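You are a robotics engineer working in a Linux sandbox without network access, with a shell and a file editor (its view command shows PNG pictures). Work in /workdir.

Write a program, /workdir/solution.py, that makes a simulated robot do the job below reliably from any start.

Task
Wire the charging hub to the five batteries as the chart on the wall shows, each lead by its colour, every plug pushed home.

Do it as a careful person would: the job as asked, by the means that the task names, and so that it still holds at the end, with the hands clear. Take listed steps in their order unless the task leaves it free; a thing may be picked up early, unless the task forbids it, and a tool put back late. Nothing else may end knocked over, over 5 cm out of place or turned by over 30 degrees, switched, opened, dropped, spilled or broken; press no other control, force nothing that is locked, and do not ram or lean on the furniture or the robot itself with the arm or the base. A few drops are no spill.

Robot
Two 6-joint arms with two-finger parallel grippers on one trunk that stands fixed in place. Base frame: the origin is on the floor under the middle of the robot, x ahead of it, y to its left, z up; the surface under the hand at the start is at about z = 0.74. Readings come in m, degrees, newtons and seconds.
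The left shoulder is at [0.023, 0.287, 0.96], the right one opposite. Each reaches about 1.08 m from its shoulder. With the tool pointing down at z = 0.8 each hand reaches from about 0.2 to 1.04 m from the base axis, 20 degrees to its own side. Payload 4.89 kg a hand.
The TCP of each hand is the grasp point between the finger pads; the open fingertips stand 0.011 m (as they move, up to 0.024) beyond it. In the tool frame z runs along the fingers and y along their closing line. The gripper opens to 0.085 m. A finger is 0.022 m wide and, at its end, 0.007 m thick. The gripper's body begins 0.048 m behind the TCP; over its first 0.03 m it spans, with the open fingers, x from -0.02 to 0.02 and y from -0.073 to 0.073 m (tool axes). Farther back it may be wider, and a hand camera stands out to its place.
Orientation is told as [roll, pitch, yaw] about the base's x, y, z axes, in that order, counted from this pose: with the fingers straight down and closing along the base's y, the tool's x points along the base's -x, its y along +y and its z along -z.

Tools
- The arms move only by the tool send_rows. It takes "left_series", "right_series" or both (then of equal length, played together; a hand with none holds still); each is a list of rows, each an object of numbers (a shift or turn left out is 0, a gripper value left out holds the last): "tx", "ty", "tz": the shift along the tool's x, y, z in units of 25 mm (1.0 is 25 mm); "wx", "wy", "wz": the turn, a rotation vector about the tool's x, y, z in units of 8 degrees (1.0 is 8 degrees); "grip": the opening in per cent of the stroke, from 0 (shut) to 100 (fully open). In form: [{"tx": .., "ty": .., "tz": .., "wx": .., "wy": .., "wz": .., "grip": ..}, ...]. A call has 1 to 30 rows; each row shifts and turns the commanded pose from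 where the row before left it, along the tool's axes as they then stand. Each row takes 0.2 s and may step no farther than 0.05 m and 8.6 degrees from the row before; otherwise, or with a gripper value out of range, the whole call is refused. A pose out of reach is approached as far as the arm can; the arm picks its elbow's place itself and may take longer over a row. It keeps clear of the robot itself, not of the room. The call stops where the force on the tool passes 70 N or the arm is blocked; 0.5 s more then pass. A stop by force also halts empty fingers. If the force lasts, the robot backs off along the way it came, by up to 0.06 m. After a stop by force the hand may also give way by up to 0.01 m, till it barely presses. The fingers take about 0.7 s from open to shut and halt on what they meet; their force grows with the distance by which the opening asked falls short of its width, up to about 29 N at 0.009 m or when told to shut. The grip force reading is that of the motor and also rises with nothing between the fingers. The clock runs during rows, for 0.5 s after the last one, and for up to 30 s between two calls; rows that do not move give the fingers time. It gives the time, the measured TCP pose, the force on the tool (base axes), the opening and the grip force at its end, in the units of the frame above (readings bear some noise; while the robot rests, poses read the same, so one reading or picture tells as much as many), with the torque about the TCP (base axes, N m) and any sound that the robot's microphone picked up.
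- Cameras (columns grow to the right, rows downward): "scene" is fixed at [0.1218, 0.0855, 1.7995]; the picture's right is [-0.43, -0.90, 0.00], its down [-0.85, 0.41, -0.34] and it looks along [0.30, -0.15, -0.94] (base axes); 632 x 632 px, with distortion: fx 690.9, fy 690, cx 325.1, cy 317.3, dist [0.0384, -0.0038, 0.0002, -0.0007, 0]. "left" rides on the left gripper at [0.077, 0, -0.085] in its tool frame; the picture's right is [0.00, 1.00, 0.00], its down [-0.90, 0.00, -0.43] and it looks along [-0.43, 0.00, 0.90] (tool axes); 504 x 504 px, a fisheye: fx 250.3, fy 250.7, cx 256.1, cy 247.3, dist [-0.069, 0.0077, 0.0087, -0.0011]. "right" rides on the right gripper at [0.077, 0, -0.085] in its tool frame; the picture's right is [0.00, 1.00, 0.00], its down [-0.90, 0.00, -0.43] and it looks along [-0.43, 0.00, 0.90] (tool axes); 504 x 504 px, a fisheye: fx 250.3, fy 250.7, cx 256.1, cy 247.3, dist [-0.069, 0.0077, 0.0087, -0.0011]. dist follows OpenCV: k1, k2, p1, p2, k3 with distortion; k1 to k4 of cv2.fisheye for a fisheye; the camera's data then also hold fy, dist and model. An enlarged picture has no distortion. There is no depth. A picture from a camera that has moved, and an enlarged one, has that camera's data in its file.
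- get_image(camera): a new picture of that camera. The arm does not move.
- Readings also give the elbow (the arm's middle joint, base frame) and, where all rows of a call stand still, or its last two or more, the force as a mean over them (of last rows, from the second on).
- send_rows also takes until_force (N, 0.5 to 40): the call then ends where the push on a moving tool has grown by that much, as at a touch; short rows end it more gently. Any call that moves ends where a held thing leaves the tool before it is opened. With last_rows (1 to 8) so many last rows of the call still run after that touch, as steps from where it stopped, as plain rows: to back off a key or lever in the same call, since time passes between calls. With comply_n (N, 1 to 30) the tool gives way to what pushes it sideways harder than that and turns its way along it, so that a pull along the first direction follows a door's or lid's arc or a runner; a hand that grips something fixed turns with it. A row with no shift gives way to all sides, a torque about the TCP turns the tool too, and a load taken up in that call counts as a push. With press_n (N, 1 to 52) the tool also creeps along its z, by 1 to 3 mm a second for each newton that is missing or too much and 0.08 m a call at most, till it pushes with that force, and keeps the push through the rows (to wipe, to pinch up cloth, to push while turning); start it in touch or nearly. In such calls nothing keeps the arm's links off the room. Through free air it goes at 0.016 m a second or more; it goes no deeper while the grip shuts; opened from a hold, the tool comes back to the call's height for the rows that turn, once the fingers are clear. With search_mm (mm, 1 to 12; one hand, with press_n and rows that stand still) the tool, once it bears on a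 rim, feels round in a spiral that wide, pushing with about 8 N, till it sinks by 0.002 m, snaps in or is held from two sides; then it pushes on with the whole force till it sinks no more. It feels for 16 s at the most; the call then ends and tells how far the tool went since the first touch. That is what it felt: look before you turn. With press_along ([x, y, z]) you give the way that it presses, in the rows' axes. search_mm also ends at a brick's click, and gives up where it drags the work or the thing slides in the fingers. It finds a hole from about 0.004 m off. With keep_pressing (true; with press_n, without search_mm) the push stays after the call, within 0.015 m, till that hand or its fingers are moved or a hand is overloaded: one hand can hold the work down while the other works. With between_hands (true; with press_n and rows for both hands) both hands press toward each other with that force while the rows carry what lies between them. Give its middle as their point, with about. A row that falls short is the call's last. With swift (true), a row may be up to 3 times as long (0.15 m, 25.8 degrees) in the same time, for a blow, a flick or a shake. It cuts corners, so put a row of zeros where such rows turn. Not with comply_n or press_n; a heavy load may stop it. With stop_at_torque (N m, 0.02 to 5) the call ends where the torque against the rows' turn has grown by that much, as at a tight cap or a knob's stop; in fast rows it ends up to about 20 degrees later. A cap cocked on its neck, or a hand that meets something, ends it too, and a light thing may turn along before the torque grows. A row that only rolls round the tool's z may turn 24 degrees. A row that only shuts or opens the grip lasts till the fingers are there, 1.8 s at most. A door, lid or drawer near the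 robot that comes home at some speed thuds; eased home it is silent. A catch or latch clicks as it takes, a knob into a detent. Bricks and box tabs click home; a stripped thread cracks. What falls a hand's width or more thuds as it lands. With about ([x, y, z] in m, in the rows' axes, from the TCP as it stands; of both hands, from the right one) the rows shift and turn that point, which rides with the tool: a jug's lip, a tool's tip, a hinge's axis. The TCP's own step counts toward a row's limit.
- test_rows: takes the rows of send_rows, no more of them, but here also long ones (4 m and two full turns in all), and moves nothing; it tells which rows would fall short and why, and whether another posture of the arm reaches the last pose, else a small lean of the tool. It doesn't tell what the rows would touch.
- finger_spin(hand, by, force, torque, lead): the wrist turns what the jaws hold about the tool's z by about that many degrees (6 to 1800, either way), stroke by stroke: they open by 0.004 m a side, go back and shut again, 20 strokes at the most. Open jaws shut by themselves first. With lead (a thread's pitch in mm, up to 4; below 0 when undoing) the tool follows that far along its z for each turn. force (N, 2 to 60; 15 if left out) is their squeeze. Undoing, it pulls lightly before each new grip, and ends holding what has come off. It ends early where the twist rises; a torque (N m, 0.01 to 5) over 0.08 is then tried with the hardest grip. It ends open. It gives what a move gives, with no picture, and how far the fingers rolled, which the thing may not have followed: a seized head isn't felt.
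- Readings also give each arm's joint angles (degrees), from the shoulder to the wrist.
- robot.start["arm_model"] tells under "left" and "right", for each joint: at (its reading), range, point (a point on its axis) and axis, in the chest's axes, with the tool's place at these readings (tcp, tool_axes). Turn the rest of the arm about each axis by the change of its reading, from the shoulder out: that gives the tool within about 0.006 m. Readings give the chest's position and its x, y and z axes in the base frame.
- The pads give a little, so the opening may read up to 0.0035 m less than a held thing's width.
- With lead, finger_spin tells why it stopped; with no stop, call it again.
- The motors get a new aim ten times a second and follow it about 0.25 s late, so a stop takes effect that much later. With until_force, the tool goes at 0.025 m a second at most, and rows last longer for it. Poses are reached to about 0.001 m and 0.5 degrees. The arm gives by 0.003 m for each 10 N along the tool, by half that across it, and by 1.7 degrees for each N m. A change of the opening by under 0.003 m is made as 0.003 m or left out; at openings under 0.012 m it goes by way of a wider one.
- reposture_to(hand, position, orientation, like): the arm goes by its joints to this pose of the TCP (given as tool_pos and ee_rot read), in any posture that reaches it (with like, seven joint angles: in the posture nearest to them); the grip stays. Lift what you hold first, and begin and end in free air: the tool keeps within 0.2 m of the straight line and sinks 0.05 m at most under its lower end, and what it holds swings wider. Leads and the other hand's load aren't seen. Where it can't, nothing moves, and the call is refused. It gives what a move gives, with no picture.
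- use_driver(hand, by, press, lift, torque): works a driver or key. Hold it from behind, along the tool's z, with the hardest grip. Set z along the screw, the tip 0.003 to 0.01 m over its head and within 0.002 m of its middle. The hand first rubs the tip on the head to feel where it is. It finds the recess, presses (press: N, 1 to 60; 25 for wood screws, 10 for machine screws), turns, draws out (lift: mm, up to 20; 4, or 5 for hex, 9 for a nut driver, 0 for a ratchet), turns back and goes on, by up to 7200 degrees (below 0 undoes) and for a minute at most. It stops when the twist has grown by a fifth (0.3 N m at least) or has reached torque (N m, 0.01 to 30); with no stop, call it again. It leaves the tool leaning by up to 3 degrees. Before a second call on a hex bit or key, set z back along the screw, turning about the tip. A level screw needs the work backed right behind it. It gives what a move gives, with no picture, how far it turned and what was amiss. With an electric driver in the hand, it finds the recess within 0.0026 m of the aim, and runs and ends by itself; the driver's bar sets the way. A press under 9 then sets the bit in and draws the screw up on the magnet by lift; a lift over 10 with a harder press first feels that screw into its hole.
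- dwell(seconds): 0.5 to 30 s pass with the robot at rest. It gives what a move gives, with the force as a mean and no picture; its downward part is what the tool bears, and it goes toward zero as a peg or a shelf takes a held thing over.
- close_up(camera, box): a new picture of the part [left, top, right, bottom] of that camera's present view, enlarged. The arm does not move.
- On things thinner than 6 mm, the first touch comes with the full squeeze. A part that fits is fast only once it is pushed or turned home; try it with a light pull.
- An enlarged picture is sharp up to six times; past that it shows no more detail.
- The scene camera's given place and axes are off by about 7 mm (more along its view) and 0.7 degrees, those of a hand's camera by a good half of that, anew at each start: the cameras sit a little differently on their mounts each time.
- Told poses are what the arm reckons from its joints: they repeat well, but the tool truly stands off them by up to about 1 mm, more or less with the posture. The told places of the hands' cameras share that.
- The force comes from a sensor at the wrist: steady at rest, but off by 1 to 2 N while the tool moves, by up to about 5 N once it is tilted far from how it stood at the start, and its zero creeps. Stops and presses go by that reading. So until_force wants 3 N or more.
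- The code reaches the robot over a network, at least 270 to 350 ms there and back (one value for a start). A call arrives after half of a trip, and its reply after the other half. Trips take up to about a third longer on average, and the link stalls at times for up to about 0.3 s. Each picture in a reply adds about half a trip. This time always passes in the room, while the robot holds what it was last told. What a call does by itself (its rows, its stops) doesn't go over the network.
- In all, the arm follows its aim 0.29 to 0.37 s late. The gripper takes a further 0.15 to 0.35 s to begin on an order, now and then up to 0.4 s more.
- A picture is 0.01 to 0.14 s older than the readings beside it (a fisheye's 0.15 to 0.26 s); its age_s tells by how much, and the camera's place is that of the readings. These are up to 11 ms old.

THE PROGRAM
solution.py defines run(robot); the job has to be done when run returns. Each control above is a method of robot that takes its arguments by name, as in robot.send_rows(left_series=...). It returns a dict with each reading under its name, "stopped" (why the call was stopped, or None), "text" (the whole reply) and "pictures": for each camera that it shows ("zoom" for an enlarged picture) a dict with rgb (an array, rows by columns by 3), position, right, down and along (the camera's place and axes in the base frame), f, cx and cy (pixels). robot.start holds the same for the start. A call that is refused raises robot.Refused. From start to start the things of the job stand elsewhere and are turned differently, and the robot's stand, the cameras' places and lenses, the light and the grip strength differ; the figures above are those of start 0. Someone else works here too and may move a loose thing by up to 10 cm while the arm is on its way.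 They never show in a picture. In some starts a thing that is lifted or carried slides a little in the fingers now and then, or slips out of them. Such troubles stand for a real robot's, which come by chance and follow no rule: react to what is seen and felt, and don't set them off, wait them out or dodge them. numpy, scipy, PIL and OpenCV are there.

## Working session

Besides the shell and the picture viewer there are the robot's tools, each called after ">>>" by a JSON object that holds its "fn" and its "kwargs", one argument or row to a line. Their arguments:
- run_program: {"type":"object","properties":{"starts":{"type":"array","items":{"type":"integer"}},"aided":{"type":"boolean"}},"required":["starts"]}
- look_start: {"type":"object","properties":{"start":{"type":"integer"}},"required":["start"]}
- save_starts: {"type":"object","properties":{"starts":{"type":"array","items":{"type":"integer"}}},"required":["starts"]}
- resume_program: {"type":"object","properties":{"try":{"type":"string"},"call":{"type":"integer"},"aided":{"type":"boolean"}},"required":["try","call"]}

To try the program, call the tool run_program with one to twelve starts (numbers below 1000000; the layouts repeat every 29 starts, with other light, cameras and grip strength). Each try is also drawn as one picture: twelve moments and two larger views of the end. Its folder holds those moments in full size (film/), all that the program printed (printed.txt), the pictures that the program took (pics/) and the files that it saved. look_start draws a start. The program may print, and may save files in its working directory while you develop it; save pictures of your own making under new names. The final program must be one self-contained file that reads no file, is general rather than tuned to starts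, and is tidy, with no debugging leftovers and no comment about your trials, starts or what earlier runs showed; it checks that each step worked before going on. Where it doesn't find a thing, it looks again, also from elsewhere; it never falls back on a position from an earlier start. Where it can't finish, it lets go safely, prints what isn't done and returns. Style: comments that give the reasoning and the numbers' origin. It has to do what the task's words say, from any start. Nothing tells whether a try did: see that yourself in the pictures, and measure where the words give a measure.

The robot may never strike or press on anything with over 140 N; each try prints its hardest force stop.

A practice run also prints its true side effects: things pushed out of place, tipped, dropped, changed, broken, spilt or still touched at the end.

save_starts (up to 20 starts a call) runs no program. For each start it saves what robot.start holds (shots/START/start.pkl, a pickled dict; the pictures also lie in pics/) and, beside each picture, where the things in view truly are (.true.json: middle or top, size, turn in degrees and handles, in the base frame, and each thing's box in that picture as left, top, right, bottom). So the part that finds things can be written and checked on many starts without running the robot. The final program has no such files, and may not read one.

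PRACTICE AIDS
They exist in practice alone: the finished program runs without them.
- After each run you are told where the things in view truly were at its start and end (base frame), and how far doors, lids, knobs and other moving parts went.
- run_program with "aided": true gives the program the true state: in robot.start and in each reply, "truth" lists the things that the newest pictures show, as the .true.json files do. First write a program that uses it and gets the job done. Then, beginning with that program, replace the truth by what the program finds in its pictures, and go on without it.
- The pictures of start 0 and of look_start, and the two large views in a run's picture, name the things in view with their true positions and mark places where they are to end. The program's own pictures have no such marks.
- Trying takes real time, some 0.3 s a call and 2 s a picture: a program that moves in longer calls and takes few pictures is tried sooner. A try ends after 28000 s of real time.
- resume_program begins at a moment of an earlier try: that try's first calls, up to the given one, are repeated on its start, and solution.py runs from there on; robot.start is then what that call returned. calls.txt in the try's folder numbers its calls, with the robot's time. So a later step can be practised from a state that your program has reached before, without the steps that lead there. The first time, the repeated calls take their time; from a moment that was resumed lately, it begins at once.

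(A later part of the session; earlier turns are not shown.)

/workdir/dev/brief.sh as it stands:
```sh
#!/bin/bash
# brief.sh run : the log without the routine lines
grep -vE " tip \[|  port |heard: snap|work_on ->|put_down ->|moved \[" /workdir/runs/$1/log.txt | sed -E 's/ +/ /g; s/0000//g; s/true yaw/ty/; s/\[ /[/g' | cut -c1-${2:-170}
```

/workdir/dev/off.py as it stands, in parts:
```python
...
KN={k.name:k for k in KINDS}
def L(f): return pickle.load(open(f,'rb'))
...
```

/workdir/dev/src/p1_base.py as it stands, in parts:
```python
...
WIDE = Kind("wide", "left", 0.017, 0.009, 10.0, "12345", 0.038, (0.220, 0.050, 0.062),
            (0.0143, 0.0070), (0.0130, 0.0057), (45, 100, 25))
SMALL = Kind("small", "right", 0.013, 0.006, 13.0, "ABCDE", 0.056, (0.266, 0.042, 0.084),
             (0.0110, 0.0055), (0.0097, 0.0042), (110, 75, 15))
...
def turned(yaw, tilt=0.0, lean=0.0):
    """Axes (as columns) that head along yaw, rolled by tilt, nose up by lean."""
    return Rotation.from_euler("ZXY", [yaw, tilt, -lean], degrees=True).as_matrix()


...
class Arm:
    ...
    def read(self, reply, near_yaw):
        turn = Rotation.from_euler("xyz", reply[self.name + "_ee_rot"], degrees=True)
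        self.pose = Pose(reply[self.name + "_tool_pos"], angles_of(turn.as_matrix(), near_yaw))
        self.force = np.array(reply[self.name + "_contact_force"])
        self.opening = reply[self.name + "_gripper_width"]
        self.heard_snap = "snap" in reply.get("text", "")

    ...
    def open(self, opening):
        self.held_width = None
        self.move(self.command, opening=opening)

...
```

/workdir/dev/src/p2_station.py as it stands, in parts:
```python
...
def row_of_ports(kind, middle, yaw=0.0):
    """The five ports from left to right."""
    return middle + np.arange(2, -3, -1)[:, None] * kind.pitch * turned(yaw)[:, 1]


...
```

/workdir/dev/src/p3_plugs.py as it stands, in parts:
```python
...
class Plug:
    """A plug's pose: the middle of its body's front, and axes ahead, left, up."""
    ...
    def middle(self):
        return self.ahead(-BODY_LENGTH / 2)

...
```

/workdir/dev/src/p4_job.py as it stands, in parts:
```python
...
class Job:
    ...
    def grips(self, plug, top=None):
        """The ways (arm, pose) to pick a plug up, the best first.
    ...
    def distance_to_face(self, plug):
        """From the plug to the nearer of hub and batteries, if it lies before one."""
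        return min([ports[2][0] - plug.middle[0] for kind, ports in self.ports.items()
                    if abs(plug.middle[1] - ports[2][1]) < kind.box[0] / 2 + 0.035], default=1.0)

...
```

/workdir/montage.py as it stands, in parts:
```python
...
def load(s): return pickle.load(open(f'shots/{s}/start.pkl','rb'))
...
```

```bash
cd /workdir && ls shots | tr '\n' ' '; ls shots/27 shots/27/pics; python - <<'E'
import json
d=json.load(open('/workdir/shots/27/pics/000_scene.true.json'))
print(type(d), len(d))
for t in (d if isinstance(d,list) else d['things']): print(t)
E
```

```text
0 1 10 11 12 13 14 15 16 17 18 19 2 20 21 22 23 24 25 26 27 28 3 4 5 6 7 8 9 shots/27:
pics
start.pkl

shots/27/pics:
000_left.json
000_left.png
000_left.true.json
000_right.json
000_right.png
000_right.true.json
000_scene.json
000_scene.png
000_scene.true.json
<class 'dict'> 2
{'name': 'red lead', 'centre': [0.421, 0.057, 0.742], 'corners': [[0.429, 0.309, 0.744], [0.422, -0.194, 0.744], [0.422, -0.194, 0.744], [0.429, 0.309, 0.744]], 'top_z': 0.744, 'box': [130, 334, 285, 532]}
{'name': 'red wide plug', 'centre': [0.43, 0.332, 0.744], 'size': [0.017, 0.009, 0.049], 'yaw': -2.0, 'tilt': 90, 'foot_top_z': [0.74, 0.749], 'box': [95, 529, 133, 569]}
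{'name': 'red small plug', 'centre': [0.426, -0.215, 0.744], 'size': [0.013, 0.009, 0.046], 'yaw': -172.0, 'tilt': 90, 'foot_top_z': [0.74, 0.749], 'box': [280, 325, 291, 337]}
{'name': 'blue lead', 'centre': [0.219, -0.081, 0.742], 'corners': [[0.219, 0.171, 0.744], [0.219, -0.333, 0.744], [0.219, -0.333, 0.744], [0.219, 0.171, 0.744]], 'top_z': 0.744, 'box': [387, 314, 430, 474]}
{'name': 'blue wide plug', 'centre': [0.219, 0.194, 0.744], 'size': [0.017, 0.009, 0.049], 'yaw': 0.0, 'tilt': 90, 'foot_top_z': [0.74, 0.749], 'box': [375, 474, 396, 504]}
{'name': 'blue small plug', 'centre': [0.219, -0.354, 0.744], 'size': [0.013, 0.009, 0.046], 'yaw': -180.0, 'tilt': 90, 'foot_top_z': [0.74, 0.749], 'box': [425, 305, 435, 316]}
{'name': 'yellow lead', 'centre': [0.393, -0.028, 0.742], 'corners': [[0.364, 0.222, 0.744], [0.422, -0.278, 0.744], [0.422, -0.278, 0.744], [0.364, 0.222, 0.744]], 'top_z': 0.744, 'box': [232, 316, 298, 485]}
{'name': 'yellow wide plug', 'centre': [0.361, 0.245, 0.744], 'size': [0.017, 0.009, 0.049], 'yaw': 7.0, 'tilt': 90, 'foot_top_z': [0.74, 0.749], 'box': [215, 485, 239, 518]}
{'name': 'yellow small plug', 'centre': [0.425, -0.299, 0.744], 'size': [0.013, 0.009, 0.046], 'yaw': -173.0, 'tilt': 90, 'foot_top_z': [0.74, 0.749], 'box': [294, 308, 304, 319]}
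{'name': 'green lead', 'centre': [0.312, -0.176, 0.742], 'corners': [[0.293, 0.075, 0.744], [0.331, -0.427, 0.744], [0.331, -0.427, 0.744], [0.293, 0.075, 0.744]], 'top_z': 0.744, 'box': [334, 293, 370, 424]}
{'name': 'green wide plug', 'centre': [0.291, 0.098, 0.744], 'size': [0.017, 0.009, 0.049], 'yaw': 4.0, 'tilt': 90, 'foot_top_z': [0.74, 0.749], 'box': [323, 423, 341, 448]}
{'name': 'green small plug', 'centre': [0.332, -0.449, 0.744], 'size': [0.013, 0.009, 0.046], 'yaw': -176.0, 'tilt': 90, 'foot_top_z': [0.74, 0.749], 'box': [366, 285, 374, 295]}
{'name': 'orange lead', 'centre': [0.263, 0.034, 0.742], 'corners': [[0.25, -0.218, 0.744], [0.25, -0.218, 0.744], [0.276, 0.285, 0.744], [0.276, 0.285, 0.744]], 'top_z': 0.744, 'box': [306, 338, 403, 536]}
{'name': 'orange wide plug', 'centre': [0.277, 0.308, 0.744], 'size': [0.017, 0.009, 0.049], 'yaw': -3.0, 'tilt': 90, 'foot_top_z': [0.74, 0.749], 'box': [283, 534, 312, 574]}
{'name': 'orange small plug', 'centre': [0.249, -0.239, 0.744], 'size': [0.013, 0.009, 0.046], 'yaw': 177.0, 'tilt': 90, 'foot_top_z': [0.74, 0.749], 'box': [398, 327, 410, 340]}
```

View /workdir/shots/27/pics/000_scene.png

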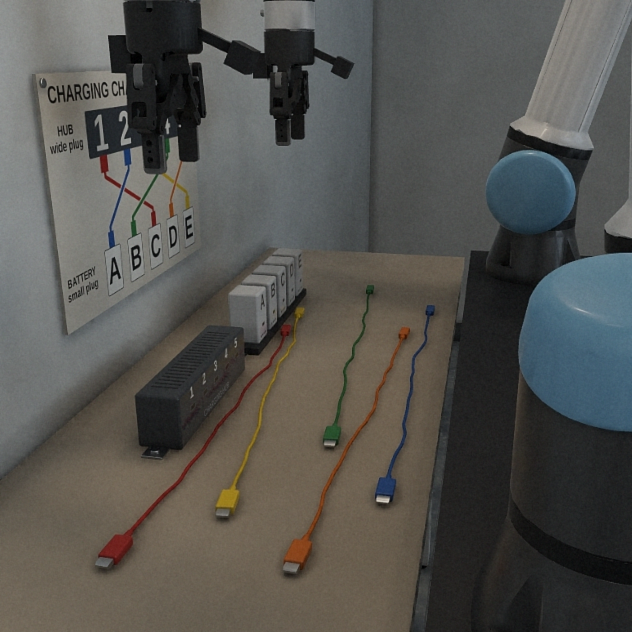

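```bash
cd /workdir && python - <<'E'
import pickle
s=pickle.load(open('dev/stations.pkl','rb'))
print(type(s)); 
k=list(s)[0]; print(k,s[k])
E
python - <<'E'
import json
d=json.load(open('/workdir/shots/27/pics/000_scene.true.json'))
print(d.keys())
for f in ('scene','left','right'):
    d=json.load(open(f'/workdir/shots/27/pics/000_{f}.true.json'))
    print([t['name'] for t in d['things']], {k:v for k,v in d.items() if k!='things'})
E
```

```text
<class 'dict'>
0 (np.float64(0.4905), np.float64(0.092))
dict_keys(['time_s', 'things'])
['red lead', 'red wide plug', 'red small plug', 'blue lead', 'blue wide plug', 'blue small plug', 'yellow lead', 'yellow wide plug', 'yellow small plug', 'green lead', 'green wide plug', 'green small plug', 'orange lead', 'orange wide plug', 'orange small plug'] {'time_s': 0.0}
['red lead', 'red wide plug', 'red small plug', 'blue lead', 'blue wide plug', 'blue small plug', 'yellow lead', 'yellow wide plug', 'yellow small plug', 'green lead', 'green wide plug', 'green small plug', 'orange lead', 'orange wide plug', 'orange small plug'] {'time_s': 0.0}
['red lead', 'red wide plug', 'red small plug', 'blue lead', 'blue wide plug', 'blue small plug', 'yellow lead', 'yellow wide plug', 'yellow small plug', 'green lead', 'green wide plug', 'green small plug', 'orange lead', 'orange wide plug', 'orange small plug'] {'time_s': 0.0}
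```

```bash
cd /workdir && cat > dev/cover.py <<'E'
exec(open('/workdir/dev/off.py').read())
import json
ST=L('/workdir/dev/stations.pkl')
def true_job(n):
    j=Job(types.SimpleNamespace(start=L(f'/workdir/shots/{n}/start.pkl')))
    x,y=ST[n]
    j.ports={WIDE:row_of_ports(WIDE,np.array([x,y,0.776])),SMALL:row_of_ports(SMALL,np.array([x,y-0.310,0.776]))}
    j.middle=np.mean([p[2] for p in j.ports.values()],axis=0); j.bench=0.74
    T={}
    for f in ('scene','left','right'):
        T.update({t['name']:t for t in json.load(open(f'/workdir/shots/{n}/pics/000_{f}.true.json'))['things']})
    plugs=[]
    for name,t in T.items():
        if name.endswith('plug'):
            c,k,_=name.split(); k=KN[k]; h=(t['yaw']+270)%360-180; ax=turned(h)
            front=np.array(t['centre'])+(40-k.blade*1000)/2000*ax[:,0]; front[2]=0.7445
            plugs.append(Plug(c,k,front,ax))
    return j,plugs
if __name__=='__main__':
  for n in range(29):
    j,plugs=true_job(n); out=[]
    for p in plugs:
        g=[x for x in j.grips(p) if x[0] is j.arms[p.kind]]
        if not g: out.append(f'{p.colour[0]}{p.kind.name[0].upper()}({p.middle[0]:.3f},{p.middle[1]:.2f},d{j.distance_to_face(p)*1000:.0f},h{p.heading:.0f}{",other arm" if j.grips(p) else ""})')
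    print(n,ST[n][0].round(2),len(plugs),' '.join(out))
E
python dev/cover.py
```

```text
0 0.49 10 
1 0.59 10 yW(0.563,0.13,d26,h82)
2 0.49 10 
3 0.44 10 rS(0.429,-0.17,d10,h-79) bS(0.237,-0.41,d1000,h-90,other arm)
4 0.59 10 
5 0.54 10 rW(0.506,0.10,d37,h100) rS(0.533,-0.44,d10,h-92) yS(0.521,-0.32,d21,h-84)
6 0.54 10 
7 0.44 10 rW(0.424,0.28,d14,h89) yS(0.408,-0.17,d31,h-90)
8 0.44 10 yW(0.417,0.30,d24,h91) yS(0.429,-0.25,d11,h-89)
9 0.44 10 rS(0.411,-0.12,d32,h-91) yW(0.403,0.21,d40,h101)
10 0.43 10 rS(0.400,-0.38,d34,h-82) gS(0.246,-0.47,d189,h-95)
11 0.44 10 rW(0.431,0.13,d8,h90) rS(0.433,-0.42,d6,h-90)
12 0.49 10 yS(0.468,-0.24,d21,h-87)
13 0.48 10 
14 0.49 10 yW(0.470,0.22,d15,h77)
15 0.49 10 
16 0.54 10 yS(0.530,-0.32,d8,h-94)
17 0.44 10 oW(0.240,0.41,d1000,h98,other arm)
18 0.44 10 rS(0.407,-0.15,d34,h-86)
19 0.55 10 gS(0.519,-0.27,d26,h-88)
20 0.49 10 
21 0.44 10 rS(0.422,-0.27,d16,h-87)
22 0.44 10 yW(0.409,0.09,d32,h87)
23 0.44 10 rW(0.422,0.11,d15,h88) bS(0.215,-0.43,d223,h-92)
24 0.54 10 rS(0.501,-0.24,d34,h-87) yW(0.506,0.25,d29,h74)
25 0.44 10 yS(0.397,-0.35,d39,h-93)
26 0.49 10 rW(0.476,0.10,d14,h90)
27 0.44 10 rS(0.426,-0.22,d13,h-82) bS(0.219,-0.36,d220,h-90,other arm) yS(0.425,-0.30,d14,h-83)
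28 0.49 10 yW(0.454,0.04,d31,h84) gS(0.464,-0.42,d21,h-86)
```

```bash
cd /workdir && cat runs/018_start27/printed.txt | cut -c1-200; for r in 014 015 016 017; do echo == $r; cat runs/${r}_start27/printed.txt | cut -c1-160 | head -70; done
```

```text
DRAG green small plug (-0.04, 0.04) heading -86.0 lean -20 press 0.0025 {} reach True
   touch [ 0.0002 -0.0006 -0.    ]
   F [-2.1 -0.9  7.7]
   [call 8 t 14.1] STOPPED stopped in row 5 (right hand): the held thing left the tool; the commanded pose is now the measured one
    False [-0.0124  0.0119 -0.0002] F [-0.2 -1.2  2.9]
   moved [-0.006  0.004  0.   ] heading -85.0 90 [0.74, 0.749]
DRAG blue small plug (0.05, 0.06) heading -90.0 lean -30 press 0.0025 {} reach True
   touch [-0.0001 -0.0003 -0.0001]
   F [ 0.3 -0.4  8.5]
   [call 16 t 28.3] STOPPED stopped in row 7 (right hand): the held thing left the tool; the commanded pose is now the measured one
    False [ 0.0176  0.0203 -0.0025] F [-0.6 -1.9  1. ]
   moved [0.005 0.008 0.   ] heading -85.0 90 [0.74, 0.749]
DRAG yellow small plug (-0.05, 0.07) heading -83.0 lean 0 press 0.0025 {'until_force': 20} reach True
   touch [-0.0001  0.0001  0.    ]
   F [-1.3 -0.3  6.6]
   [call 24 t 43.6] STOPPED stopped in row 9 (right hand): the held thing left the tool; the commanded pose is now the measured one
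    False [-0.0194  0.0285 -0.0003] F [0.1 0.9 2. ]
   moved [-0.01  0.01  0.  ] heading -82.0 90 [0.74, 0.749]
DRAG red small plug (-0.05, -0.05) heading -82.0 lean 0 press 0.0025 {'until_force': 20} reach True
   touch [ 0.0002 -0.0003  0.    ]
   F [-1.1 -0.1  6.6]
   [call 32 t 57.8] STOPPED stopped in row 10 (right hand): the held thing left the tool; the commanded pose is now the measured one
    False [-0.0248 -0.0253 -0.0029] F [0.1 0.3 0. ]
   moved [-0.007 -0.006  0.   ] heading -86.0 90 [0.74, 0.749]
DRAG orange small plug (0.03, 0.0) heading -93.0 lean -20 press 0.0025 {} reach True
   touch [0.0005 0.0001 0.0002]
   F [-0.3 -1.2 12.4]
    True [ 0.0026  0.0002 -0.0004] F [-5.1  0.   9.9]
    True [ 0.0058  0.0005 -0.0003] F [-5.5  0.4 10.2]
    True [ 0.0103  0.0002 -0.    ] F [-5.4 -1.1  9.7]
    True [ 0.0142 -0.     -0.0001] F [-5.5 -0.9  8.9]
    True [ 0.017   0.0001 -0.0002] F [-5.4 -0.8  9.3]
    True [ 0.0204 -0.     -0.0002] F [-5.9 -0.9 10.3]
    True [ 0.0242 -0.     -0.0002] F [-5.7 -0.7  9.6]
    True [ 0.029  -0.0001 -0.0001] F [-5.4 -0.7  9.4]
   [call 48 t 80.5] STOPPED stopped in row 3 (right hand): the held thing left the tool; the commanded pose is now the measured one
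   moved [ 0.027 -0.001  0.   ] heading -91.0 90 [0.74, 0.749]
DRAG blue small plug (-0.03, -0.06) heading -85.0 lean -30 press 0.001 {'until_force': 20} reach False
DRAG yellow small plug (-0.03, 0.0) heading -82.0 lean 0 press 0.0025 {} reach True
   touch [-0.0004 -0.0001 -0.0001]
   F [-1.3  0.2  6.6]
    True [-0.0025  0.0001  0.    ] F [ 2.7 -0.5  5.6]
    True [-0.0057  0.0001 -0.0003] F [ 3.  -0.1  5.3]
    True [-0.0092 -0.     -0.0002] F [3.4 0.2 5.7]
    True [-0.0133 -0.0001 -0.0001] F [1.9 0.4 5.8]
    True [-0.0168 -0.0001 -0.0001] F [2.8 0.3 4.8]
    True [-0.0207 -0.0002 -0.0002] F [2.7 1.3 5.7]
    True [-0.0248 -0.     -0.0002] F [1.6 1.2 6.4]
    True [-0.0283 -0.0001 -0.0004] F [2.9 0.2 6.3]
   [call 64 t 103.8] STOPPED stopped in row 3 (right hand): the held thing left the tool; the commanded pose is now the measured one
   moved [-0.021  0.     0.   ] heading -87.0 90 [0.74, 0.749]
DRAG green small plug (0.04, 0.0) heading -85.0 lean -20 press 0.0 {'press_n': 3} reach True
   touch [-0.0002  0.0001 -0.0001]
    False [ 0.0379 -0.0001 -0.0079] F [-0.9 -0.8  0.2]
   moved [0.006 0.    0.   ] heading -90.0 90 [0.74, 0.749]
== 014
DRAG green small plug (-0.04, 0.04) lean 0 press 0.0025 {} room False
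   touch 0.00039999999999995595
   F [-1.5  0.6  7.3]
    False [ 0.3317 -0.4509  0.7733] F [-1.2  0.5  7.2]
   truth green small plug [0.332, -0.449, 0.744] heading -86.0 yaw -176.0 tilt 90 [0.74, 0.749]
   moved [0. 0. 0.]
DRAG blue small plug (0.05, 0.06) lean -30 press 0.0025 {} room True
   touch -0.0017846096908266107
   F [-0.5 -1.2  8.4]
    False [ 0.2433 -0.3512  0.771 ] F [-1.1 -1.8  0.2]
   truth blue small plug [0.219, -0.354, 0.744] heading -90.0 yaw -180.0 tilt 90 [0.74, 0.749]
   moved [0. 0. 0.]
DRAG yellow small plug (-0.05, 0.07) lean 0 press 0.0025 {'until_force': 20} room True
   [call 22 t 34.4] STOPPED stopped in row 2 (right hand): the force on the tool passed its limit at 70 N (the readings are from after the stop); the commanded 
   touch 0.07729999999999992
   F [-1.3  0.   5.6]
    True [ 0.3851 -0.2397  0.8478] F [ 0.  -0.4  0. ]
   truth yellow small plug [0.425, -0.299, 0.744] heading -83.0 yaw -173.0 tilt 90 [0.74, 0.749]
   moved [0. 0. 0.]
DRAG green small plug (0.05, -0.03) lean 0 press 0.0025 {'until_force': 20} room False
   touch 0.00029999999999996696
   F [-1.1  0.5  7. ]
   [call 34 t 55.3] STOPPED stopped in row 3 (right hand): the force on the tool passed its limit at 70 N (the readings are from after the stop); the commanded 
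    False [ 0.3332 -0.4527  0.7733] F [-0.5  0.   2.5]
   truth green small plug [0.332, -0.449, 0.744] heading -86.0 yaw -176.0 tilt 90 [0.74, 0.749]
   moved [0. 0. 0.]
DRAG orange small plug (0.03, 0.0) lean 0 press 0.0025 {} room False
   touch 0.03489999999999993
   F [-0.3  0.3  0.4]
    False [ 0.2529 -0.2398  0.8078] F [-0.1  0.2  0.2]
   truth orange small plug [0.249, -0.239, 0.744] heading -93.0 yaw 177.0 tilt 90 [0.74, 0.749]
   moved [0. 0. 0.]
DRAG blue small plug (0.05, 0.03) lean -20 press 0.001 {'until_force': 20} room False
   touch 0.10398515552455578
   F [-0.3 -0.9  0.4]
    False [ 0.2661 -0.3254  0.878 ] F [-0.9 -1.2  0.3]
   truth blue small plug [0.219, -0.354, 0.744] heading -90.0 yaw -180.0 tilt 90 [0.74, 0.749]
   moved [0. 0. 0.]
DRAG green small plug (-0.04, 0.0) lean 0 press 0.0 {'press_n': 3} room False
   touch 0.10409999999999997
   F [-0.1 -0.2  0.2]
    False [ 0.2909 -0.4508  0.8673] F [0.3 0.  0.2]
   truth green small plug [0.332, -0.449, 0.744] heading -86.0 yaw -176.0 tilt 90 [0.74, 0.749]
   moved [0. 0. 0.]
== 015
(0, 0, 0)
   0.2 Xn Xn Xn Xn Xn Xn Xn Xn Xn Xn 
   0.225 Xn Xn Xn Xn Xn Xn Xn Xn Xn Xn 
   0.25 .n Xn Xn Xn Xn Xn Xn Xn Xn Xn 
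(0, 0, -20)
   0.2 .. .. Xn Xn Xn Xn Xn Xn Xn .. 
   0.225 .. .. .. .n Xn Xn Xn Xn .. .. 
   0.25 .. .. .. .. .. .. .. .. .. .. 
(0, 0, -30)
   0.2 .. .. .. .. .n .n .n .. .. .. 
   0.225 .. .. .. .. .. .. .. .. .. .. 
   0.25 .. .. .. .. .. .. .. .. .. .. 
(0, 0, -40)
   0.2 .. .. .. .. .. .. .. .. .. .. 
   0.225 .. .. .. .. .. .. .. .. .. .. 
   0.25 .. .. .. .. .. .. .. .. .. .. 
(0, -20, -25)
   0.2 .. .. .. .. .. Xn Xn Xn Xn Xn 
   0.225 .. .. .. .. .. .. .. .. .. .. 
   0.25 .. .. .. .. .. .. .. .. .. .. 
(-45, 0, -30)
   0.2 Xn Xn Xn Xn Xn Xn .n .. .. .. 
   0.225 .. .n Xn Xn Xn Xn .. .. .. .. 
   0.25 .. .. .. .. .. .. .. .. .. .. 
(45, 0, -30)
   0.2 X. X. X. .. Xn Xn Xn Xn Xn Xn 
   0.225 .. .. .. .. .. .n Xn Xn Xn Xn 
   0.25 .. .. .. .. .. .. .. .. .. .. 
(-90, -8, 27)
   0.2 X. X. X. Xn Xn Xn Xn Xn Xn Xn 
   0.225 .. .. .. .. Xn Xn Xn Xn Xn Xn 
   0.25 .. .. .. .. Xn Xn Xn Xn Xn Xn 
(-90, -8, 35)
   0.2 X. X. X. X. Xn Xn Xn Xn Xn Xn 
   0.225 X. X. X. X. Xn Xn Xn Xn Xn Xn 
   0.25 .. .. .. .. .. Xn Xn Xn Xn Xn 
(-90, -8, 42)
   0.2 X. X. X. X. X. Xn Xn Xn Xn Xn 
   0.225 X. X. X. X. X. Xn Xn Xn Xn Xn 
   0.25 .. .. .. .. .. .. Xn Xn Xn Xn 
(90, 8, -35)
   0.2 X. X. X. X. Xn Xn Xn Xn Xn Xn 
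   0.225 .. X. .. X. .n Xn Xn Xn Xn Xn 
   0.25 .. .. .. .. .. Xn Xn Xn Xn Xn 
(90, 8, -45)
   0.2 X. X. X. X. X. Xn Xn Xn Xn Xn 
   0.225 X. X. X. X. X. Xn Xn Xn Xn Xn 
   0.25 .. .. .. .. .. .. Xn Xn Xn Xn 
(90, 8, -55)
   0.2 Xn Xn Xn Xn Xn Xn Xn Xn Xn Xn 
   0.225 X. X. X. X. X. X. Xn Xn Xn Xn 
   0.25 .. .. .. .. .. .. .. Xn Xn Xn 
(-90, -8, -35)
   0.2 Xn Xn Xn Xn Xn Xn Xn X. X. .. 
   0.225 Xn Xn Xn Xn Xn Xn Xn .. .. .. 
   0.25 Xn Xn Xn Xn Xn .n .. .. .. .. 
(-90, -8, -50)
   0.2 Xn Xn Xn Xn Xn Xn Xn Xn Xn .n 
   0.225 Xn Xn Xn Xn Xn X. X. X. .. .. 
   0.25 Xn Xn Xn Xn Xn .. .. .. .. .. 
(-90, -20, 20)
   0.2 X. X. X. X. Xn Xn Xn Xn Xn Xn 
   0.225 .. .. .. .. .. Xn Xn Xn Xn Xn 
   0.25 .. .. .. .. .. .. .. .n .. .. 
Counter({" the arm would meet the robot's body": 266})
== 016
home pose [ 0.3999 -0.4493  0.8647] [ 0.   0.2 -0. ] cmd [ 0.4    -0.4496  0.8649] stopped None
      [] ['stopped', 'text', 't', 'chest position', 'chest axes', 'pictures']
short, long rows pose [ 0.3005 -0.4498  0.8651] [0.  0.  0.3] cmd [ 0.3003 -0.4499  0.865 ] stopped None
      [] ['stopped', 'text', 't', 'chest position', 'chest axes', 'pictures']
home pose [ 0.4001 -0.4499  0.8643] [ 0.   0.  -0.2] cmd [ 0.4001 -0.45    0.8646] stopped None
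      [] ['stopped', 'text', 't', 'chest position', 'chest axes', 'pictures']
edge pose [ 0.3404 -0.4498  0.8654] [0.  0.1 0.2] cmd [ 0.3402 -0.4499  0.8652] stopped None
      [] ['stopped', 'text', 't', 'chest position', 'chest axes', 'pictures']
short, short rows pose [ 0.3196 -0.4502  0.8655] [0.  0.  0.1] cmd [ 0.3198 -0.4501  0.8653] stopped None
      [] ['stopped', 'text', 't', 'chest position', 'chest axes', 'pictures']
home pose [ 0.3998 -0.4499  0.8645] [ 0.   0.  -0.2] cmd [ 0.3999 -0.45    0.8648] stopped None
      [] ['stopped', 'text', 't', 'chest position', 'chest axes', 'pictures']
short, until force pose [ 0.3199 -0.4502  0.8652] [0.  0.  0.1] cmd [ 0.32   -0.4501  0.8651] stopped None
      [] ['stopped', 'text', 't', 'chest position', 'chest axes', 'pictures']
home pose [ 0.3998 -0.4497  0.8644] [ 0.   0.  -0.2] cmd [ 0.3999 -0.4498  0.8647] stopped None
      [] ['stopped', 'text', 't', 'chest position', 'chest axes', 'pictures']
touch pose [ 0.3345 -0.4493  0.7732] [ 0.1 -0.2 -0. ] cmd [ 0.3348 -0.4491  0.7732] stopped stopped in row 9 (right hand): the force on the tool changed by as m
      ["stopped in row 9 (right hand): the force on the tool changed by as much as was asked; the commanded pose now lies on the row's line, as far along as the
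press pose [ 0.3345 -0.4493  0.7731] [ 0.1 -0.2 -0. ] cmd [ 0.3348 -0.4491  0.7707] stopped None
      [] ['stopped', 'text', 't', 'chest position', 'chest axes', 'pictures']
drag short pose [ 0.3328 -0.4468  0.7731] [ 0.1 -0.5  0.2] cmd [ 0.3248 -0.4391  0.7707] stopped None
      [] ['stopped', 'text', 't', 'chest position', 'chest axes', 'pictures']
up pose [ 0.3321 -0.4464  0.8607] [ 0.1 -0.2 -0. ] cmd [ 0.3248 -0.4391  0.8607] stopped None
      [] ['stopped', 'text', 't', 'chest position', 'chest axes', 'pictures']
home pose [ 0.407  -0.4567  0.8646] [ 0.1 -0.2 -0. ] cmd [ 0.4   -0.45   0.865] stopped None
      [] ['stopped', 'text', 't', 'chest position', 'chest axes', 'pictures']
== 017
short, long rows pose [ 0.3208 -0.4203  0.8095] [ 0.   0.1 -0. ] cmd [ 0.25 -0.42  0.81] [0. 0. 0.] stopped None [('truth', [{'name': 'red lead', 'centre': [0.4
    zero row: every row is in reach
   [call 4 t 5.6] STOPPED stopped in row 3 (right hand): the force on the tool passed its limit at 70 N (the readings are from after the stop); the commanded po
   home pose [ 0.435  -0.4212  0.8102] [ 0.3  0.2 -0.6] cmd [ 0.435  -0.4212  0.8102] [ 0.3  0.2 -0.6] stopped stopped in row 3 (right hand): the force on the t
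short, short rows pose [ 0.3169 -0.4199  0.8112] [ 0.1  0.1 -0. ] cmd [ 0.3  -0.42  0.81] [0. 0. 0.] stopped None [('stops so far', '1, the hardest at 70 N'), (
    zero row: every row is in reach
   home pose [ 0.3973 -0.4195  0.8105] [ 0.1  0.  -0.4] cmd [ 0.38 -0.42  0.81] [0. 0. 0.] stopped None [('stops so far', '1, the hardest at 70 N'), ('truth', [
a little short pose [ 0.3195 -0.42    0.8096] [ 0.1  0.1 -0.1] cmd [ 0.3173 -0.42    0.8098] [ 0.   0.  -0.1] stopped None [('stops so far', '1, the hardest at 
    zero row: every row is in reach
   home pose [ 0.3816 -0.42    0.8099] [ 0.1  0.  -0.4] cmd [ 0.3808 -0.42    0.8099] [ 0.   0.  -0.2] stopped None [('stops so far', '1, the hardest at 70 N'),
a little short pose [ 0.3246 -0.4198  0.81  ] [ 0.1  0.1 -0.1] cmd [ 0.3248 -0.4199  0.81  ] [ 0.   0.  -0.1] stopped None [('stops so far', '1, the hardest at 
    zero row: every row is in reach
   home pose [ 0.3799 -0.42    0.8107] [ 0.1  0.1 -0.4] cmd [ 0.38   -0.42    0.8104] [ 0.   0.  -0.2] stopped None [('stops so far', '1, the hardest at 70 N'),
joint 6 pose [ 0.4002 -0.2487  0.8995] [181.4  -0.1  -0. ] cmd [ 0.4  -0.25  0.9 ] [200.   0.   0.] stopped None [('stops so far', '1, the hardest at 70 N'), ('
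    zero row: every row is in reach
   home pose [ 0.4004 -0.2488  0.8995] [-18.4   0.   -0. ] cmd [ 0.4  -0.25  0.9 ] [0. 0. 0.] stopped None [('stops so far', '1, the hardest at 70 N'), ('truth'
joint 6 pose [ 0.4004 -0.2508  0.9   ] [-169.3    0.2    0.2] cmd [ 0.4  -0.25  0.9 ] [-209.1    0.     0. ] stopped None [('stops so far', '1, the hardest at 7
    zero row: every row is in reach
   home pose [ 0.4004 -0.251   0.9002] [39.7 -0.1  0.1] cmd [ 0.4  -0.25  0.9 ] [0. 0. 0.] stopped None [('stops so far', '1, the hardest at 70 N'), ('truth', [
```

```bash
cd /workdir && for r in 013_start3 013_start8 013_start27; do echo == $r; dev/brief.sh $r 200 | grep -E "survey|drag_out|STOPPED|tow|touch_down" | head -60; done
```

```text
== 013_start3
 32 32.5 survey v021 real 83 rW(-172,356,108) rS(-12,-165,-75) oW(-109,267,48) oS(-196,-255,-96) yW(-18,282,87) yS(-51,-254,-84) gW(-135,206,96) gS(-58,-334,-81) bW(-203,137,90) bS(-205,-408,-90) 
 34 32.5 survey v023 real 90 rW(-172,356,108) rS(-13,-165,-78) oW(-108,267,45) oS(-196,-255,-93) yW(-18,282,87) yS(-51,-253,-84) gW(-135,205,96) gS(-58,-334,-81) bW(-203,137,90) bS(-205,-408,-90) 
 40 46.8 touch_down -> 0.0002 left <[424.2 279.1 764.4] [87.2 0. 0. ]>
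 55 70.3 survey v027 real 184 rW(-172,357,108) rS(-13,-166,-72) oW(-109,268,48) oS(-196,-255,-93) yS(-50,-257,-96) gW(-135,206,96) gS(-58,-334,-81) bW(-203,138,90) bS(-205,-408,-90) 
 55 70.3 drag_out <red small [427.3 -165.6 746.4] a[-72. 0. -0.]>
 59 80.4 touch_down -> 0.0001 right <[420.2 -165.6 773.4] [0. 0. 0.]>
 61 86.4 drag_out -> True
 64 88.5 survey v029 real 223 rW(-172,359,111) rS(-34,-167,-78) oW(-109,268,48) oS(-196,-255,-96) yS(-49,-258,-96) gW(-135,206,96) gS(-58,-334,-81) bW(-203,137,90) bS(-204,-408,-90) 
 70 99.3 touch_down -> 0.0002 left <[330.2 264.9 764.4] [47.8 0. 0. ]>
 85 122.4 survey v033 real 302 rW(-172,359,111) rS(-34,-167,-78) oS(-195,-254,-93) yS(-49,-258,-96) gW(-135,206,96) gS(-58,-334,-81) bW(-206,135,78) bS(-204,-408,-90) 
 91 133.8 touch_down -> -0.0001 left <[235.7 130.5 764.4] [78.6 0. 0. ]>
 106 156.9 survey v037 real 386 rW(-172,359,111) rS(-34,-167,-78) oS(-195,-254,-90) yS(-49,-258,-96) gW(-135,206,96) gS(-58,-334,-81) bS(-207,-326,-93) 
 112 169.3 touch_down -> -0.0005 right <[237.2 -313.3 768.9] [-91.3 -8. 27. ]>
 127 193.1 survey v041 real 451 rW(-172,359,111) rS(-34,-168,-81) oS(-197,-254,-93) yS(-50,-258,-96) gW(-135,206,96) gS(-58,-334,-81) 
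 129 193.1 survey v043 real 455 rW(-172,359,111) rS(-34,-167,-81) oS(-197,-254,-93) yS(-50,-258,-96) gW(-135,206,96) gS(-58,-334,-81) 
 129 193.1 drag_out <red small [406.1 -167.3 746.4] a[-81. 0. -0.]>
 133 203.7 touch_down -> -0. right <[409.1 -167.3 773.4] [0. 0. 0.]>
 [call 134 t 206.3] STOPPED stopped in row 9 (right hand): the force on the tool passed its limit at 70 N (the readings are from after the stop); the commanded pose is now the measured one
 134 206.3 MOVE FAILED drag_out right <[384.5 -167.4 773.6] [0.1 0.1 -0. ]> <[366.1 -167.4 770.9] [0. 0. -0.]> [-0.5 -0.1 1. ]
 135 207.8 drag_out -> True
 138 209.8 survey v045 real 479 rW(-172,359,111) rS(-44,-169,-84) oS(-196,-255,-93) yS(-51,-259,-90) gW(-135,206,96) gS(-58,-334,-81) 
 144 221.4 touch_down -> 0.0035 left <[307.7 202. 764.4] [95.8 0. 0. ]>
 159 245.1 survey v049 real 593 rW(-172,360,111) rS(-42,-168,-81) oS(-197,-255,-81) yS(-51,-260,-93) gS(-60,-316,-81) 
 165 255.9 survey v052 real 614 rW(-172,360,111) rS(-42,-168,-81) oS(-197,-256,-81) yS(-51,-260,-90) gS(-61,-316,-84) 
 165 255.9 drag_out <yellow small [389.2 -259.8 746.4] a[-90. 0. -0.]>
 169 264.9 touch_down -> -0.0001 right <[392.2 -259.8 773.4] [0. 0. 0.]>
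 171 268.7 drag_out -> True
 174 270.4 survey v054 real 640 rW(-172,360,111) rS(-43,-169,-81) oS(-197,-256,-81) yS(-63,-261,-96) gS(-64,-317,-75) 
 180 281.6 survey v057 real 660 rW(-172,360,111) rS(-43,-169,-81) oS(-197,-255,-81) yS(-63,-260,-99) gS(-64,-317,-75) 
 180 281.6 drag_out <yellow small [377.1 -260.5 746.4] a[-99. 0. -0.]>
 184 290.5 touch_down -> -0.0001 right <[380.1 -260.5 773.4] [0. 0. 0.]>
 186 293.7 drag_out -> True
 189 295.4 survey v059 real 689 rW(-172,360,111) rS(-43,-169,-81) oS(-197,-255,-81) yS(-66,-261,-99) gS(-66,-317,-75) 
 195 308.0 touch_down -> -0.0005 left <[274.7 354.3 768.7] [112. 8. 14.]>
 209 331.9 survey v063 real 773 rS(-37,-173,-72) oS(-197,-255,-81) yS(-61,-273,-105) gS(-66,-318,-75) 
 211 331.9 survey v065 real 779 rS(-37,-173,-69) oS(-197,-255,-81) yS(-61,-273,-105) gS(-66,-318,-75) 
 217 345.5 survey v068 real 796 rS(-37,-173,-69) oS(-197,-255,-81) yS(-61,-273,-102) gS(-66,-318,-75) 
 217 345.5 tow <red small [403.5 -172.6 746.4] a[-69. 0. -0.]>
 224 357.9 touch_down -> 0.0006 left <[357.3 -30. 764.4] [-77. 0. 0.]>
 229 369.9 tow -> True
 232 372.4 survey v071 real 882 rS(-92,-142,-33) oS(-197,-255,-78) yS(-57,-252,-75) gS(-85,-269,-63) 
 232 372.4 tow <yellow small [383.6 -251.6 746.4] a[-75. 0. -0.]>
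 238 383.3 touch_down -> 0.0001 right <[373.6 -209.6 764.4] [-71. 0. 0.]>
 243 393.0 tow -> True
 246 396.1 survey v074 real 941 rS(-101,-122,-15) oS(-197,-255,-78) yS(-76,-198,-66) gS(-92,-258,-57) 
 252 407.3 touch_down -> 0.0002 right <[363.9 -192.9 764.4] [-65.6 0. 0. ]>
 275 445.6 survey v079 real 1064 rS(-62,-154,-30) oS(-197,-256,-78) gS(-90,-264,-51) 
 281 455.7 touch_down -> 0.0034 right <[347.5 -258.5 764.4] [-47.3 0. 0. ]>
 [call 283 t 458.6] STOPPED stopped in row 3 (right hand): the held thing left the tool; the commanded pose is now the measured one
 288 463.9 survey v082 real 1107 rS(-63,-153,-27) oS(-198,-255,-78) gS(-91,-259,-48) 
 294 473.7 touch_down -> 0.0002 right <[375.2 -149.4 764.4] [-26. 0. 0.]>
 318 511.6 survey v087 real 1213 oS(-198,-256,-81) gS(-91,-259,-48) 
 324 521.4 touch_down -> 0.0034 right <[347. -253.7 764.4] [-45.3 0. 0. ]>
 338 542.4 survey v091 real 1300 oS(-197,-255,-78) 
 344 553.5 touch_down -> -0.0004 right <[247.4 -249.6 767.5] [-78.8 -13. 0. ]>
== 013_start8
 32 33.6 survey v021 real 83 rW(-39,467,90) rS(-42,-83,-90) oW(-114,405,87) oS(-128,-144,-93) yW(-24,300,93) yS(-14,-248,-87) gW(-83,331,87) gS(-123,-216,-93) bW(-234,284,93) bS(-234,-265,-93) 
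 34 33.6 survey v023 real 89 rW(-40,467,90) rS(-42,-83,-90) oW(-114,404,87) oS(-128,-144,-93) yW(-24,300,90) yS(-14,-248,-87) gW(-84,331,87) gS(-123,-216,-93) bW(-234,284,90) bS(-234,-265,-93) 
 40 48.5 touch_down -> -0.0002 left <[358. 327. 764.] [85.8 0. 0. ]>
 54 72.3 survey v027 real 176 rW(-40,466,90) rS(-42,-83,-90) oW(-114,404,87) oS(-128,-144,-90) yW(-24,299,93) yS(-14,-248,-87) gS(-123,-235,-105) bW(-234,284,90) bS(-234,-265,-93) 
 54 72.3 drag_out <yellow wide [417.2 299.3 746. ] a[93. 0. -0.]>
 58 81.7 touch_down -> 0.0001 left <[420.2 299.3 773. ] [0. 0. 0.]>
 60 87.1 drag_out -> True
 63 88.9 survey v029 real 215 rW(-42,463,84) rS(-42,-82,-90) oW(-115,404,87) oS(-128,-144,-90) yW(-50,299,96) yS(-14,-247,-87) gS(-123,-235,-105) bW(-234,284,90) bS(-234,-265,-93) 
 69 101.1 touch_down -> -0.0004 left <[329.2 400.6 765.7] [88.7 5.5 0. ]>
 84 126.1 survey v033 real 300 rW(-41,464,81) rS(-42,-82,-90) oS(-124,-142,-75) yW(-50,300,96) yS(-15,-247,-90) gS(-122,-241,-102) bW(-234,284,93) bS(-234,-265,-93) 
 90 137.1 survey v036 real 321 rW(-41,463,81) rS(-42,-82,-90) oS(-124,-142,-75) yW(-50,299,96) yS(-14,-247,-87) gS(-122,-241,-102) bW(-234,284,93) bS(-234,-265,-93) 
 96 150.5 touch_down -> 0.0003 right <[317.6 -138. 764. ] [-75.2 0. 0. ]>
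 109 170.1 survey v039 real 386 rW(-41,463,81) rS(-42,-83,-90) oS(-142,-154,-75) yW(-50,299,96) yS(-14,-247,-87) gS(-121,-248,-93) bW(-234,284,93) bS(-234,-265,-93) 
 115 181.8 touch_down -> 0.0003 right <[298.9 -148.4 764. ] [-75.3 0. 0. ]>
 129 203.8 survey v043 real 451 rW(-41,463,81) rS(-42,-82,-90) yW(-50,300,96) yS(-14,-246,-87) gS(-112,-312,-84) bW(-233,284,90) bS(-234,-265,-93) 
 135 216.0 touch_down -> -0.0002 right <[395.4 -76.8 767.1] [-90.1 13. 0. ]>
 157 249.2 survey v048 real 546 rW(-60,370,87) yW(-50,299,96) yS(-14,-246,-87) gS(-112,-312,-84) bW(-234,284,93) bS(-234,-265,-93) 
 163 260.7 touch_down -> 0.0004 right <[330.6 -306.8 764. ] [-84.5 0. 0. ]>
 185 294.6 survey v053 real 659 rW(-60,370,87) yW(-50,300,96) yS(-14,-246,-87) bW(-234,284,90) bS(-234,-265,-93) 
 187 294.6 survey v055 real 666 rW(-60,370,84) yW(-50,299,96) yS(-14,-246,-87) bW(-234,284,93) bS(-234,-265,-93) 
 187 294.6 drag_out <yellow wide [391.5 299.3 746. ] a[96. 0. -0.]>
 191 305.4 touch_down -> -0.0002 left <[394.5 299.3 773. ] [0. 0. 0.]>
 193 309.5 drag_out -> True
 196 311.2 survey v057 real 699 rW(-67,368,75) yW(-66,299,99) yS(-15,-245,-90) bW(-234,284,93) bS(-234,-264,-93) 
 202 323.7 touch_down -> 0.0036 left <[377.1 295.1 764. ] [97.4 0. 0. ]>
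 217 346.9 survey v061 real 787 rW(-70,369,84) yS(-14,-234,-87) bW(-234,284,93) bS(-234,-264,-93) 
 223 358.4 touch_down -> -0. left <[371.3 364.9 764. ] [85.4 0. 0. ]>
 238 386.3 survey v065 real 880 yS(-14,-234,-87) bW(-234,284,90) bS(-234,-265,-93) 
 238 386.3 drag_out <yellow small [427.1 -234. 746. ] a[-87. 0. -0.]>
 242 395.0 touch_down -> 0.0001 right <[420.7 -234. 773. ] [0. 0. 0.]>
 244 401.1 drag_out -> True
 247 402.8 survey v067 real 914 yS(-35,-235,-96) bW(-234,284,93) bS(-234,-265,-93) 
 249 402.8 survey v069 real 919 yS(-35,-235,-96) bW(-234,284,93) bS(-233,-265,-90) 
 255 417.0 touch_down -> -0.0001 right <[211.3 -256.3 768. ] [-90.1 -8. 14. ]>
 271 441.1 survey v073 real 1004 yS(-35,-235,-96) bW(-235,315,75) 
 271 441.1 drag_out <yellow small [406.8 -234.9 746. ] a[-96. 0. -0.]>
 275 449.9 touch_down -> 0.0003 right <[409.8 -234.9 773. ] [0. 0. 0.]>
 277 454.8 drag_out -> True
 280 456.5 survey v075 real 1051 yS(-55,-234,-105) bW(-235,315,78) 
 286 469.1 touch_down -> -0.0004 right <[383.4 -227.9 767.1] [-105.1 13. 0. ]>
 302 496.3 survey v079 real 1176 bW(-234,315,75) 
 304 496.3 survey v081 real 1183 bW(-235,315,78) 
 304 496.3 drag_out <blue wide [206.6 315.3 746. ] a[78. 0. -0.]>
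 304 496.3 drag_out -> False
 304 496.3 tow <blue wide [206.6 315.3 746. ] a[78. 0. -0.]>
 304 496.3 tow -> False
 309 504.4 survey v083 real 1204 bW(-235,315,75) 
 309 504.4 tow <blue wide [206.7 314.7 746. ] a[75. 0. -0.]>
 309 504.4 tow -> False
 309 504.4 drag_out <blue wide [206.7 314.7 746. ] a[75. 0. -0.]>
 309 504.4 drag_out -> False
 311 504.4 survey v085 real 1210 bW(-235,315,75) 
 311 504.4 drag_out <blue wide [206.7 315.1 746. ] a[75. 0. -0.]>
 311 504.4 drag_out -> False
 311 504.4 tow <blue wide [206.7 315.1 746. ] a[75. 0. -0.]>
 311 504.4 tow -> False
 313 504.4 survey v087 real 1216 bW(-235,315,78) 
 313 504.4 drag_out <blue wide [206.3 315.1 746. ] a[78. 0. -0.]>
 313 504.4 drag_out -> False
 313 504.4 tow <blue wide [206.3 315.1 746. ] a[78. 0. -0.]>
== 013_start27
 32 34.9 survey v021 real 86 rW(-11,330,87) rS(-17,-218,-81) oW(-164,305,87) oS(-192,-240,-93) yW(-81,243,99) yS(-18,-301,-84) gW(-150,95,93) gS(-111,-450,-84) bW(-222,193,90) bS(-223,-355,-90) 
 34 34.9 survey v023 real 92 rW(-11,330,87) rS(-17,-218,-81) oW(-164,305,87) oS(-192,-240,-93) yW(-80,243,96) yS(-18,-301,-84) gW(-150,95,93) gS(-111,-450,-87) bW(-223,192,93) bS(-223,-355,-90) 
 34 34.9 drag_out <yellow small [423.9 -301. 746.2] a[-84. 0. -0.]>
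 38 46.4 touch_down -> -0.0001 right <[420.5 -301. 773.2] [0. 0. 0.]>
 40 52.5 drag_out -> True
 43 54.4 survey v025 real 123 rW(-11,330,87) rS(-17,-218,-81) oW(-164,305,87) oS(-192,-239,-93) yW(-80,243,96) yS(-33,-302,-87) gW(-150,95,93) gS(-111,-450,-87) bW(-223,192,93) bS(-223,-355,-90) 
 49 68.0 touch_down -> -0.0001 left <[292.3 91.4 764.2] [94.2 0. 0. ]>
 64 92.8 survey v029 real 217 rW(-11,330,87) rS(-16,-218,-81) oW(-164,306,87) oS(-192,-240,-93) yW(-81,243,99) yS(-33,-302,-87) gS(-111,-446,-87) bW(-222,193,90) bS(-223,-355,-90) 
 66 92.8 survey v031 real 223 rW(-12,330,87) rS(-16,-218,-81) oW(-164,305,87) oS(-192,-240,-93) yW(-80,242,96) yS(-33,-302,-87) gS(-111,-446,-87) bW(-222,192,90) bS(-223,-355,-90) 
 72 107.2 touch_down -> 0. left <[430.8 326.3 764.2] [87.7 0. 0. ]>
 87 131.8 survey v035 real 306 rS(-16,-221,-99) oW(-164,305,87) oS(-192,-240,-93) yW(-80,243,96) yS(-33,-302,-87) gS(-111,-446,-87) bW(-222,193,90) bS(-223,-355,-90) 
 89 131.8 survey v037 real 314 rS(-16,-221,-99) oW(-164,305,87) oS(-192,-240,-93) yW(-80,242,96) yS(-33,-302,-87) gS(-111,-446,-87) bW(-222,192,90) bS(-223,-355,-90) 
 89 131.8 drag_out <red small [425.5 -221.3 746.2] a[-99. 0. -0.]>
 93 143.4 touch_down -> 0. right <[420.5 -221.3 773.2] [0. 0. 0.]>
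 95 149.5 drag_out -> True
 98 151.7 survey v039 real 346 rS(-29,-223,-105) oW(-164,305,87) oS(-192,-239,-93) yW(-80,242,96) yS(-34,-302,-81) gS(-111,-446,-87) bW(-222,192,90) bS(-223,-354,-90) 
 100 151.7 survey v041 real 351 rS(-29,-223,-105) oW(-164,305,87) oS(-192,-239,-93) yW(-80,243,96) yS(-34,-302,-81) gS(-111,-446,-87) bW(-222,192,90) bS(-223,-354,-90) 
 100 151.7 drag_out <yellow small [407.4 -301.6 746.2] a[-81. 0. -0.]>
 104 162.6 touch_down -> -0.0002 right <[410.4 -301.6 773.2] [0. 0. 0.]>
 106 167.8 drag_out -> True
 109 169.6 survey v043 real 379 rS(-29,-223,-105) oW(-164,305,87) oS(-192,-239,-93) yW(-80,242,96) yS(-52,-302,-93) gS(-111,-446,-87) bW(-222,192,90) bS(-223,-354,-90) 
 115 182.6 touch_down -> -0.0004 right <[387.1 -297.2 766.1] [-91.9 7.2 0. ]>
 130 207.1 survey v047 real 445 rS(-18,-254,-54) oW(-164,305,87) oS(-192,-239,-93) yW(-88,99,84) gS(-111,-446,-87) bW(-222,192,90) bS(-223,-354,-90) 
 136 219.2 touch_down -> -0.0001 left <[354.6 96.1 764.2] [83.3 0. 0. ]>
 152 247.4 survey v051 real 528 rS(-20,-256,-51) oW(-164,307,87) oS(-192,-239,-93) gS(-111,-446,-87) bW(-222,193,90) bS(-223,-354,-90) 
 158 259.4 touch_down -> -0.0004 right <[333.7 -440.8 766.1] [-86.4 -7.2 0. ]>
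 181 295.2 survey v056 real 651 rS(-20,-256,-51) oW(-164,306,87) oS(-193,-239,-90) bW(-222,193,90) bS(-223,-354,-90) 
 187 307.4 touch_down -> -0.0003 right <[251. -234.9 766.1] [-89.5 -7.2 0. ]>
 202 331.9 survey v060 real 736 rS(-20,-256,-51) oW(-174,143,87) bW(-222,193,90) bS(-223,-355,-90) 
 208 344.0 touch_down -> 0. left <[268. 138.6 764.2] [86.1 0. 0. ]>
 223 369.3 survey v064 real 834 rS(-20,-256,-51) bW(-222,193,90) bS(-223,-355,-90) 
 229 381.4 touch_down -> -0.0005 left <[221.8 187.7 765.9] [90. 5.5 0. ]>
 244 406.1 survey v068 real 919 rS(-20,-256,-51) bS(-224,-349,-90) 
 244 406.1 drag_out <red small [421.4 -256.2 746.2] a[-51. 0. -0.]>
 248 415.6 touch_down -> 0. right <[420.5 -256.2 773.2] [0. 0. 0.]>
 250 421.6 drag_out -> True
 253 423.6 survey v070 real 957 rS(-54,-262,-57) bS(-224,-349,-90) 
 259 435.0 touch_down -> -0.0002 right <[383.6 -258.2 766.1] [-58.3 7.2 0. ]>
 275 462.0 survey v074 real 1045 bS(-223,-349,-90) 
 281 468.8 survey v076 real 1057 bS(-224,-349,-90) 
 281 468.8 drag_out <blue small [218.1 -349.2 746.2] a[-90. 0. -0.]>
 281 468.8 drag_out -> False
 281 468.8 tow <blue small [218.1 -349.2 746.2] a[-90. 0. -0.]>
 281 468.8 tow -> False
 287 475.9 survey v078 real 1065 bS(-223,-349,-87) 
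 287 475.9 tow <blue small [218.4 -349.4 746.2] a[-87. 0. -0.]>
 287 475.9 tow -> False
 287 475.9 drag_out <blue small [218.4 -349.4 746.2] a[-87. 0. -0.]>
 287 475.9 drag_out -> False
 293 482.9 survey v080 real 1073 bS(-224,-349,-90) 
 293 482.9 drag_out <blue small [218. -349. 746.2] a[-90. 0. -0.]>
 293 482.9 drag_out -> False
 293 482.9 tow <blue small [218. -349. 746.2] a[-90. 0. -0.]>
 293 482.9 tow -> False
 299 490.0 survey v082 real 1082 bS(-224,-349,-90) 
 299 490.0 drag_out <blue small [218. -349.5 746.2] a[-90. 0. -0.]>
 299 490.0 drag_out -> False
 299 490.0 tow <blue small [218. -349.5 746.2] a[-90. 0. -0.]>
 299 490.0 tow -> False
 305 497.0 survey v084 real 1097 bS(-224,-349,-90) 
```

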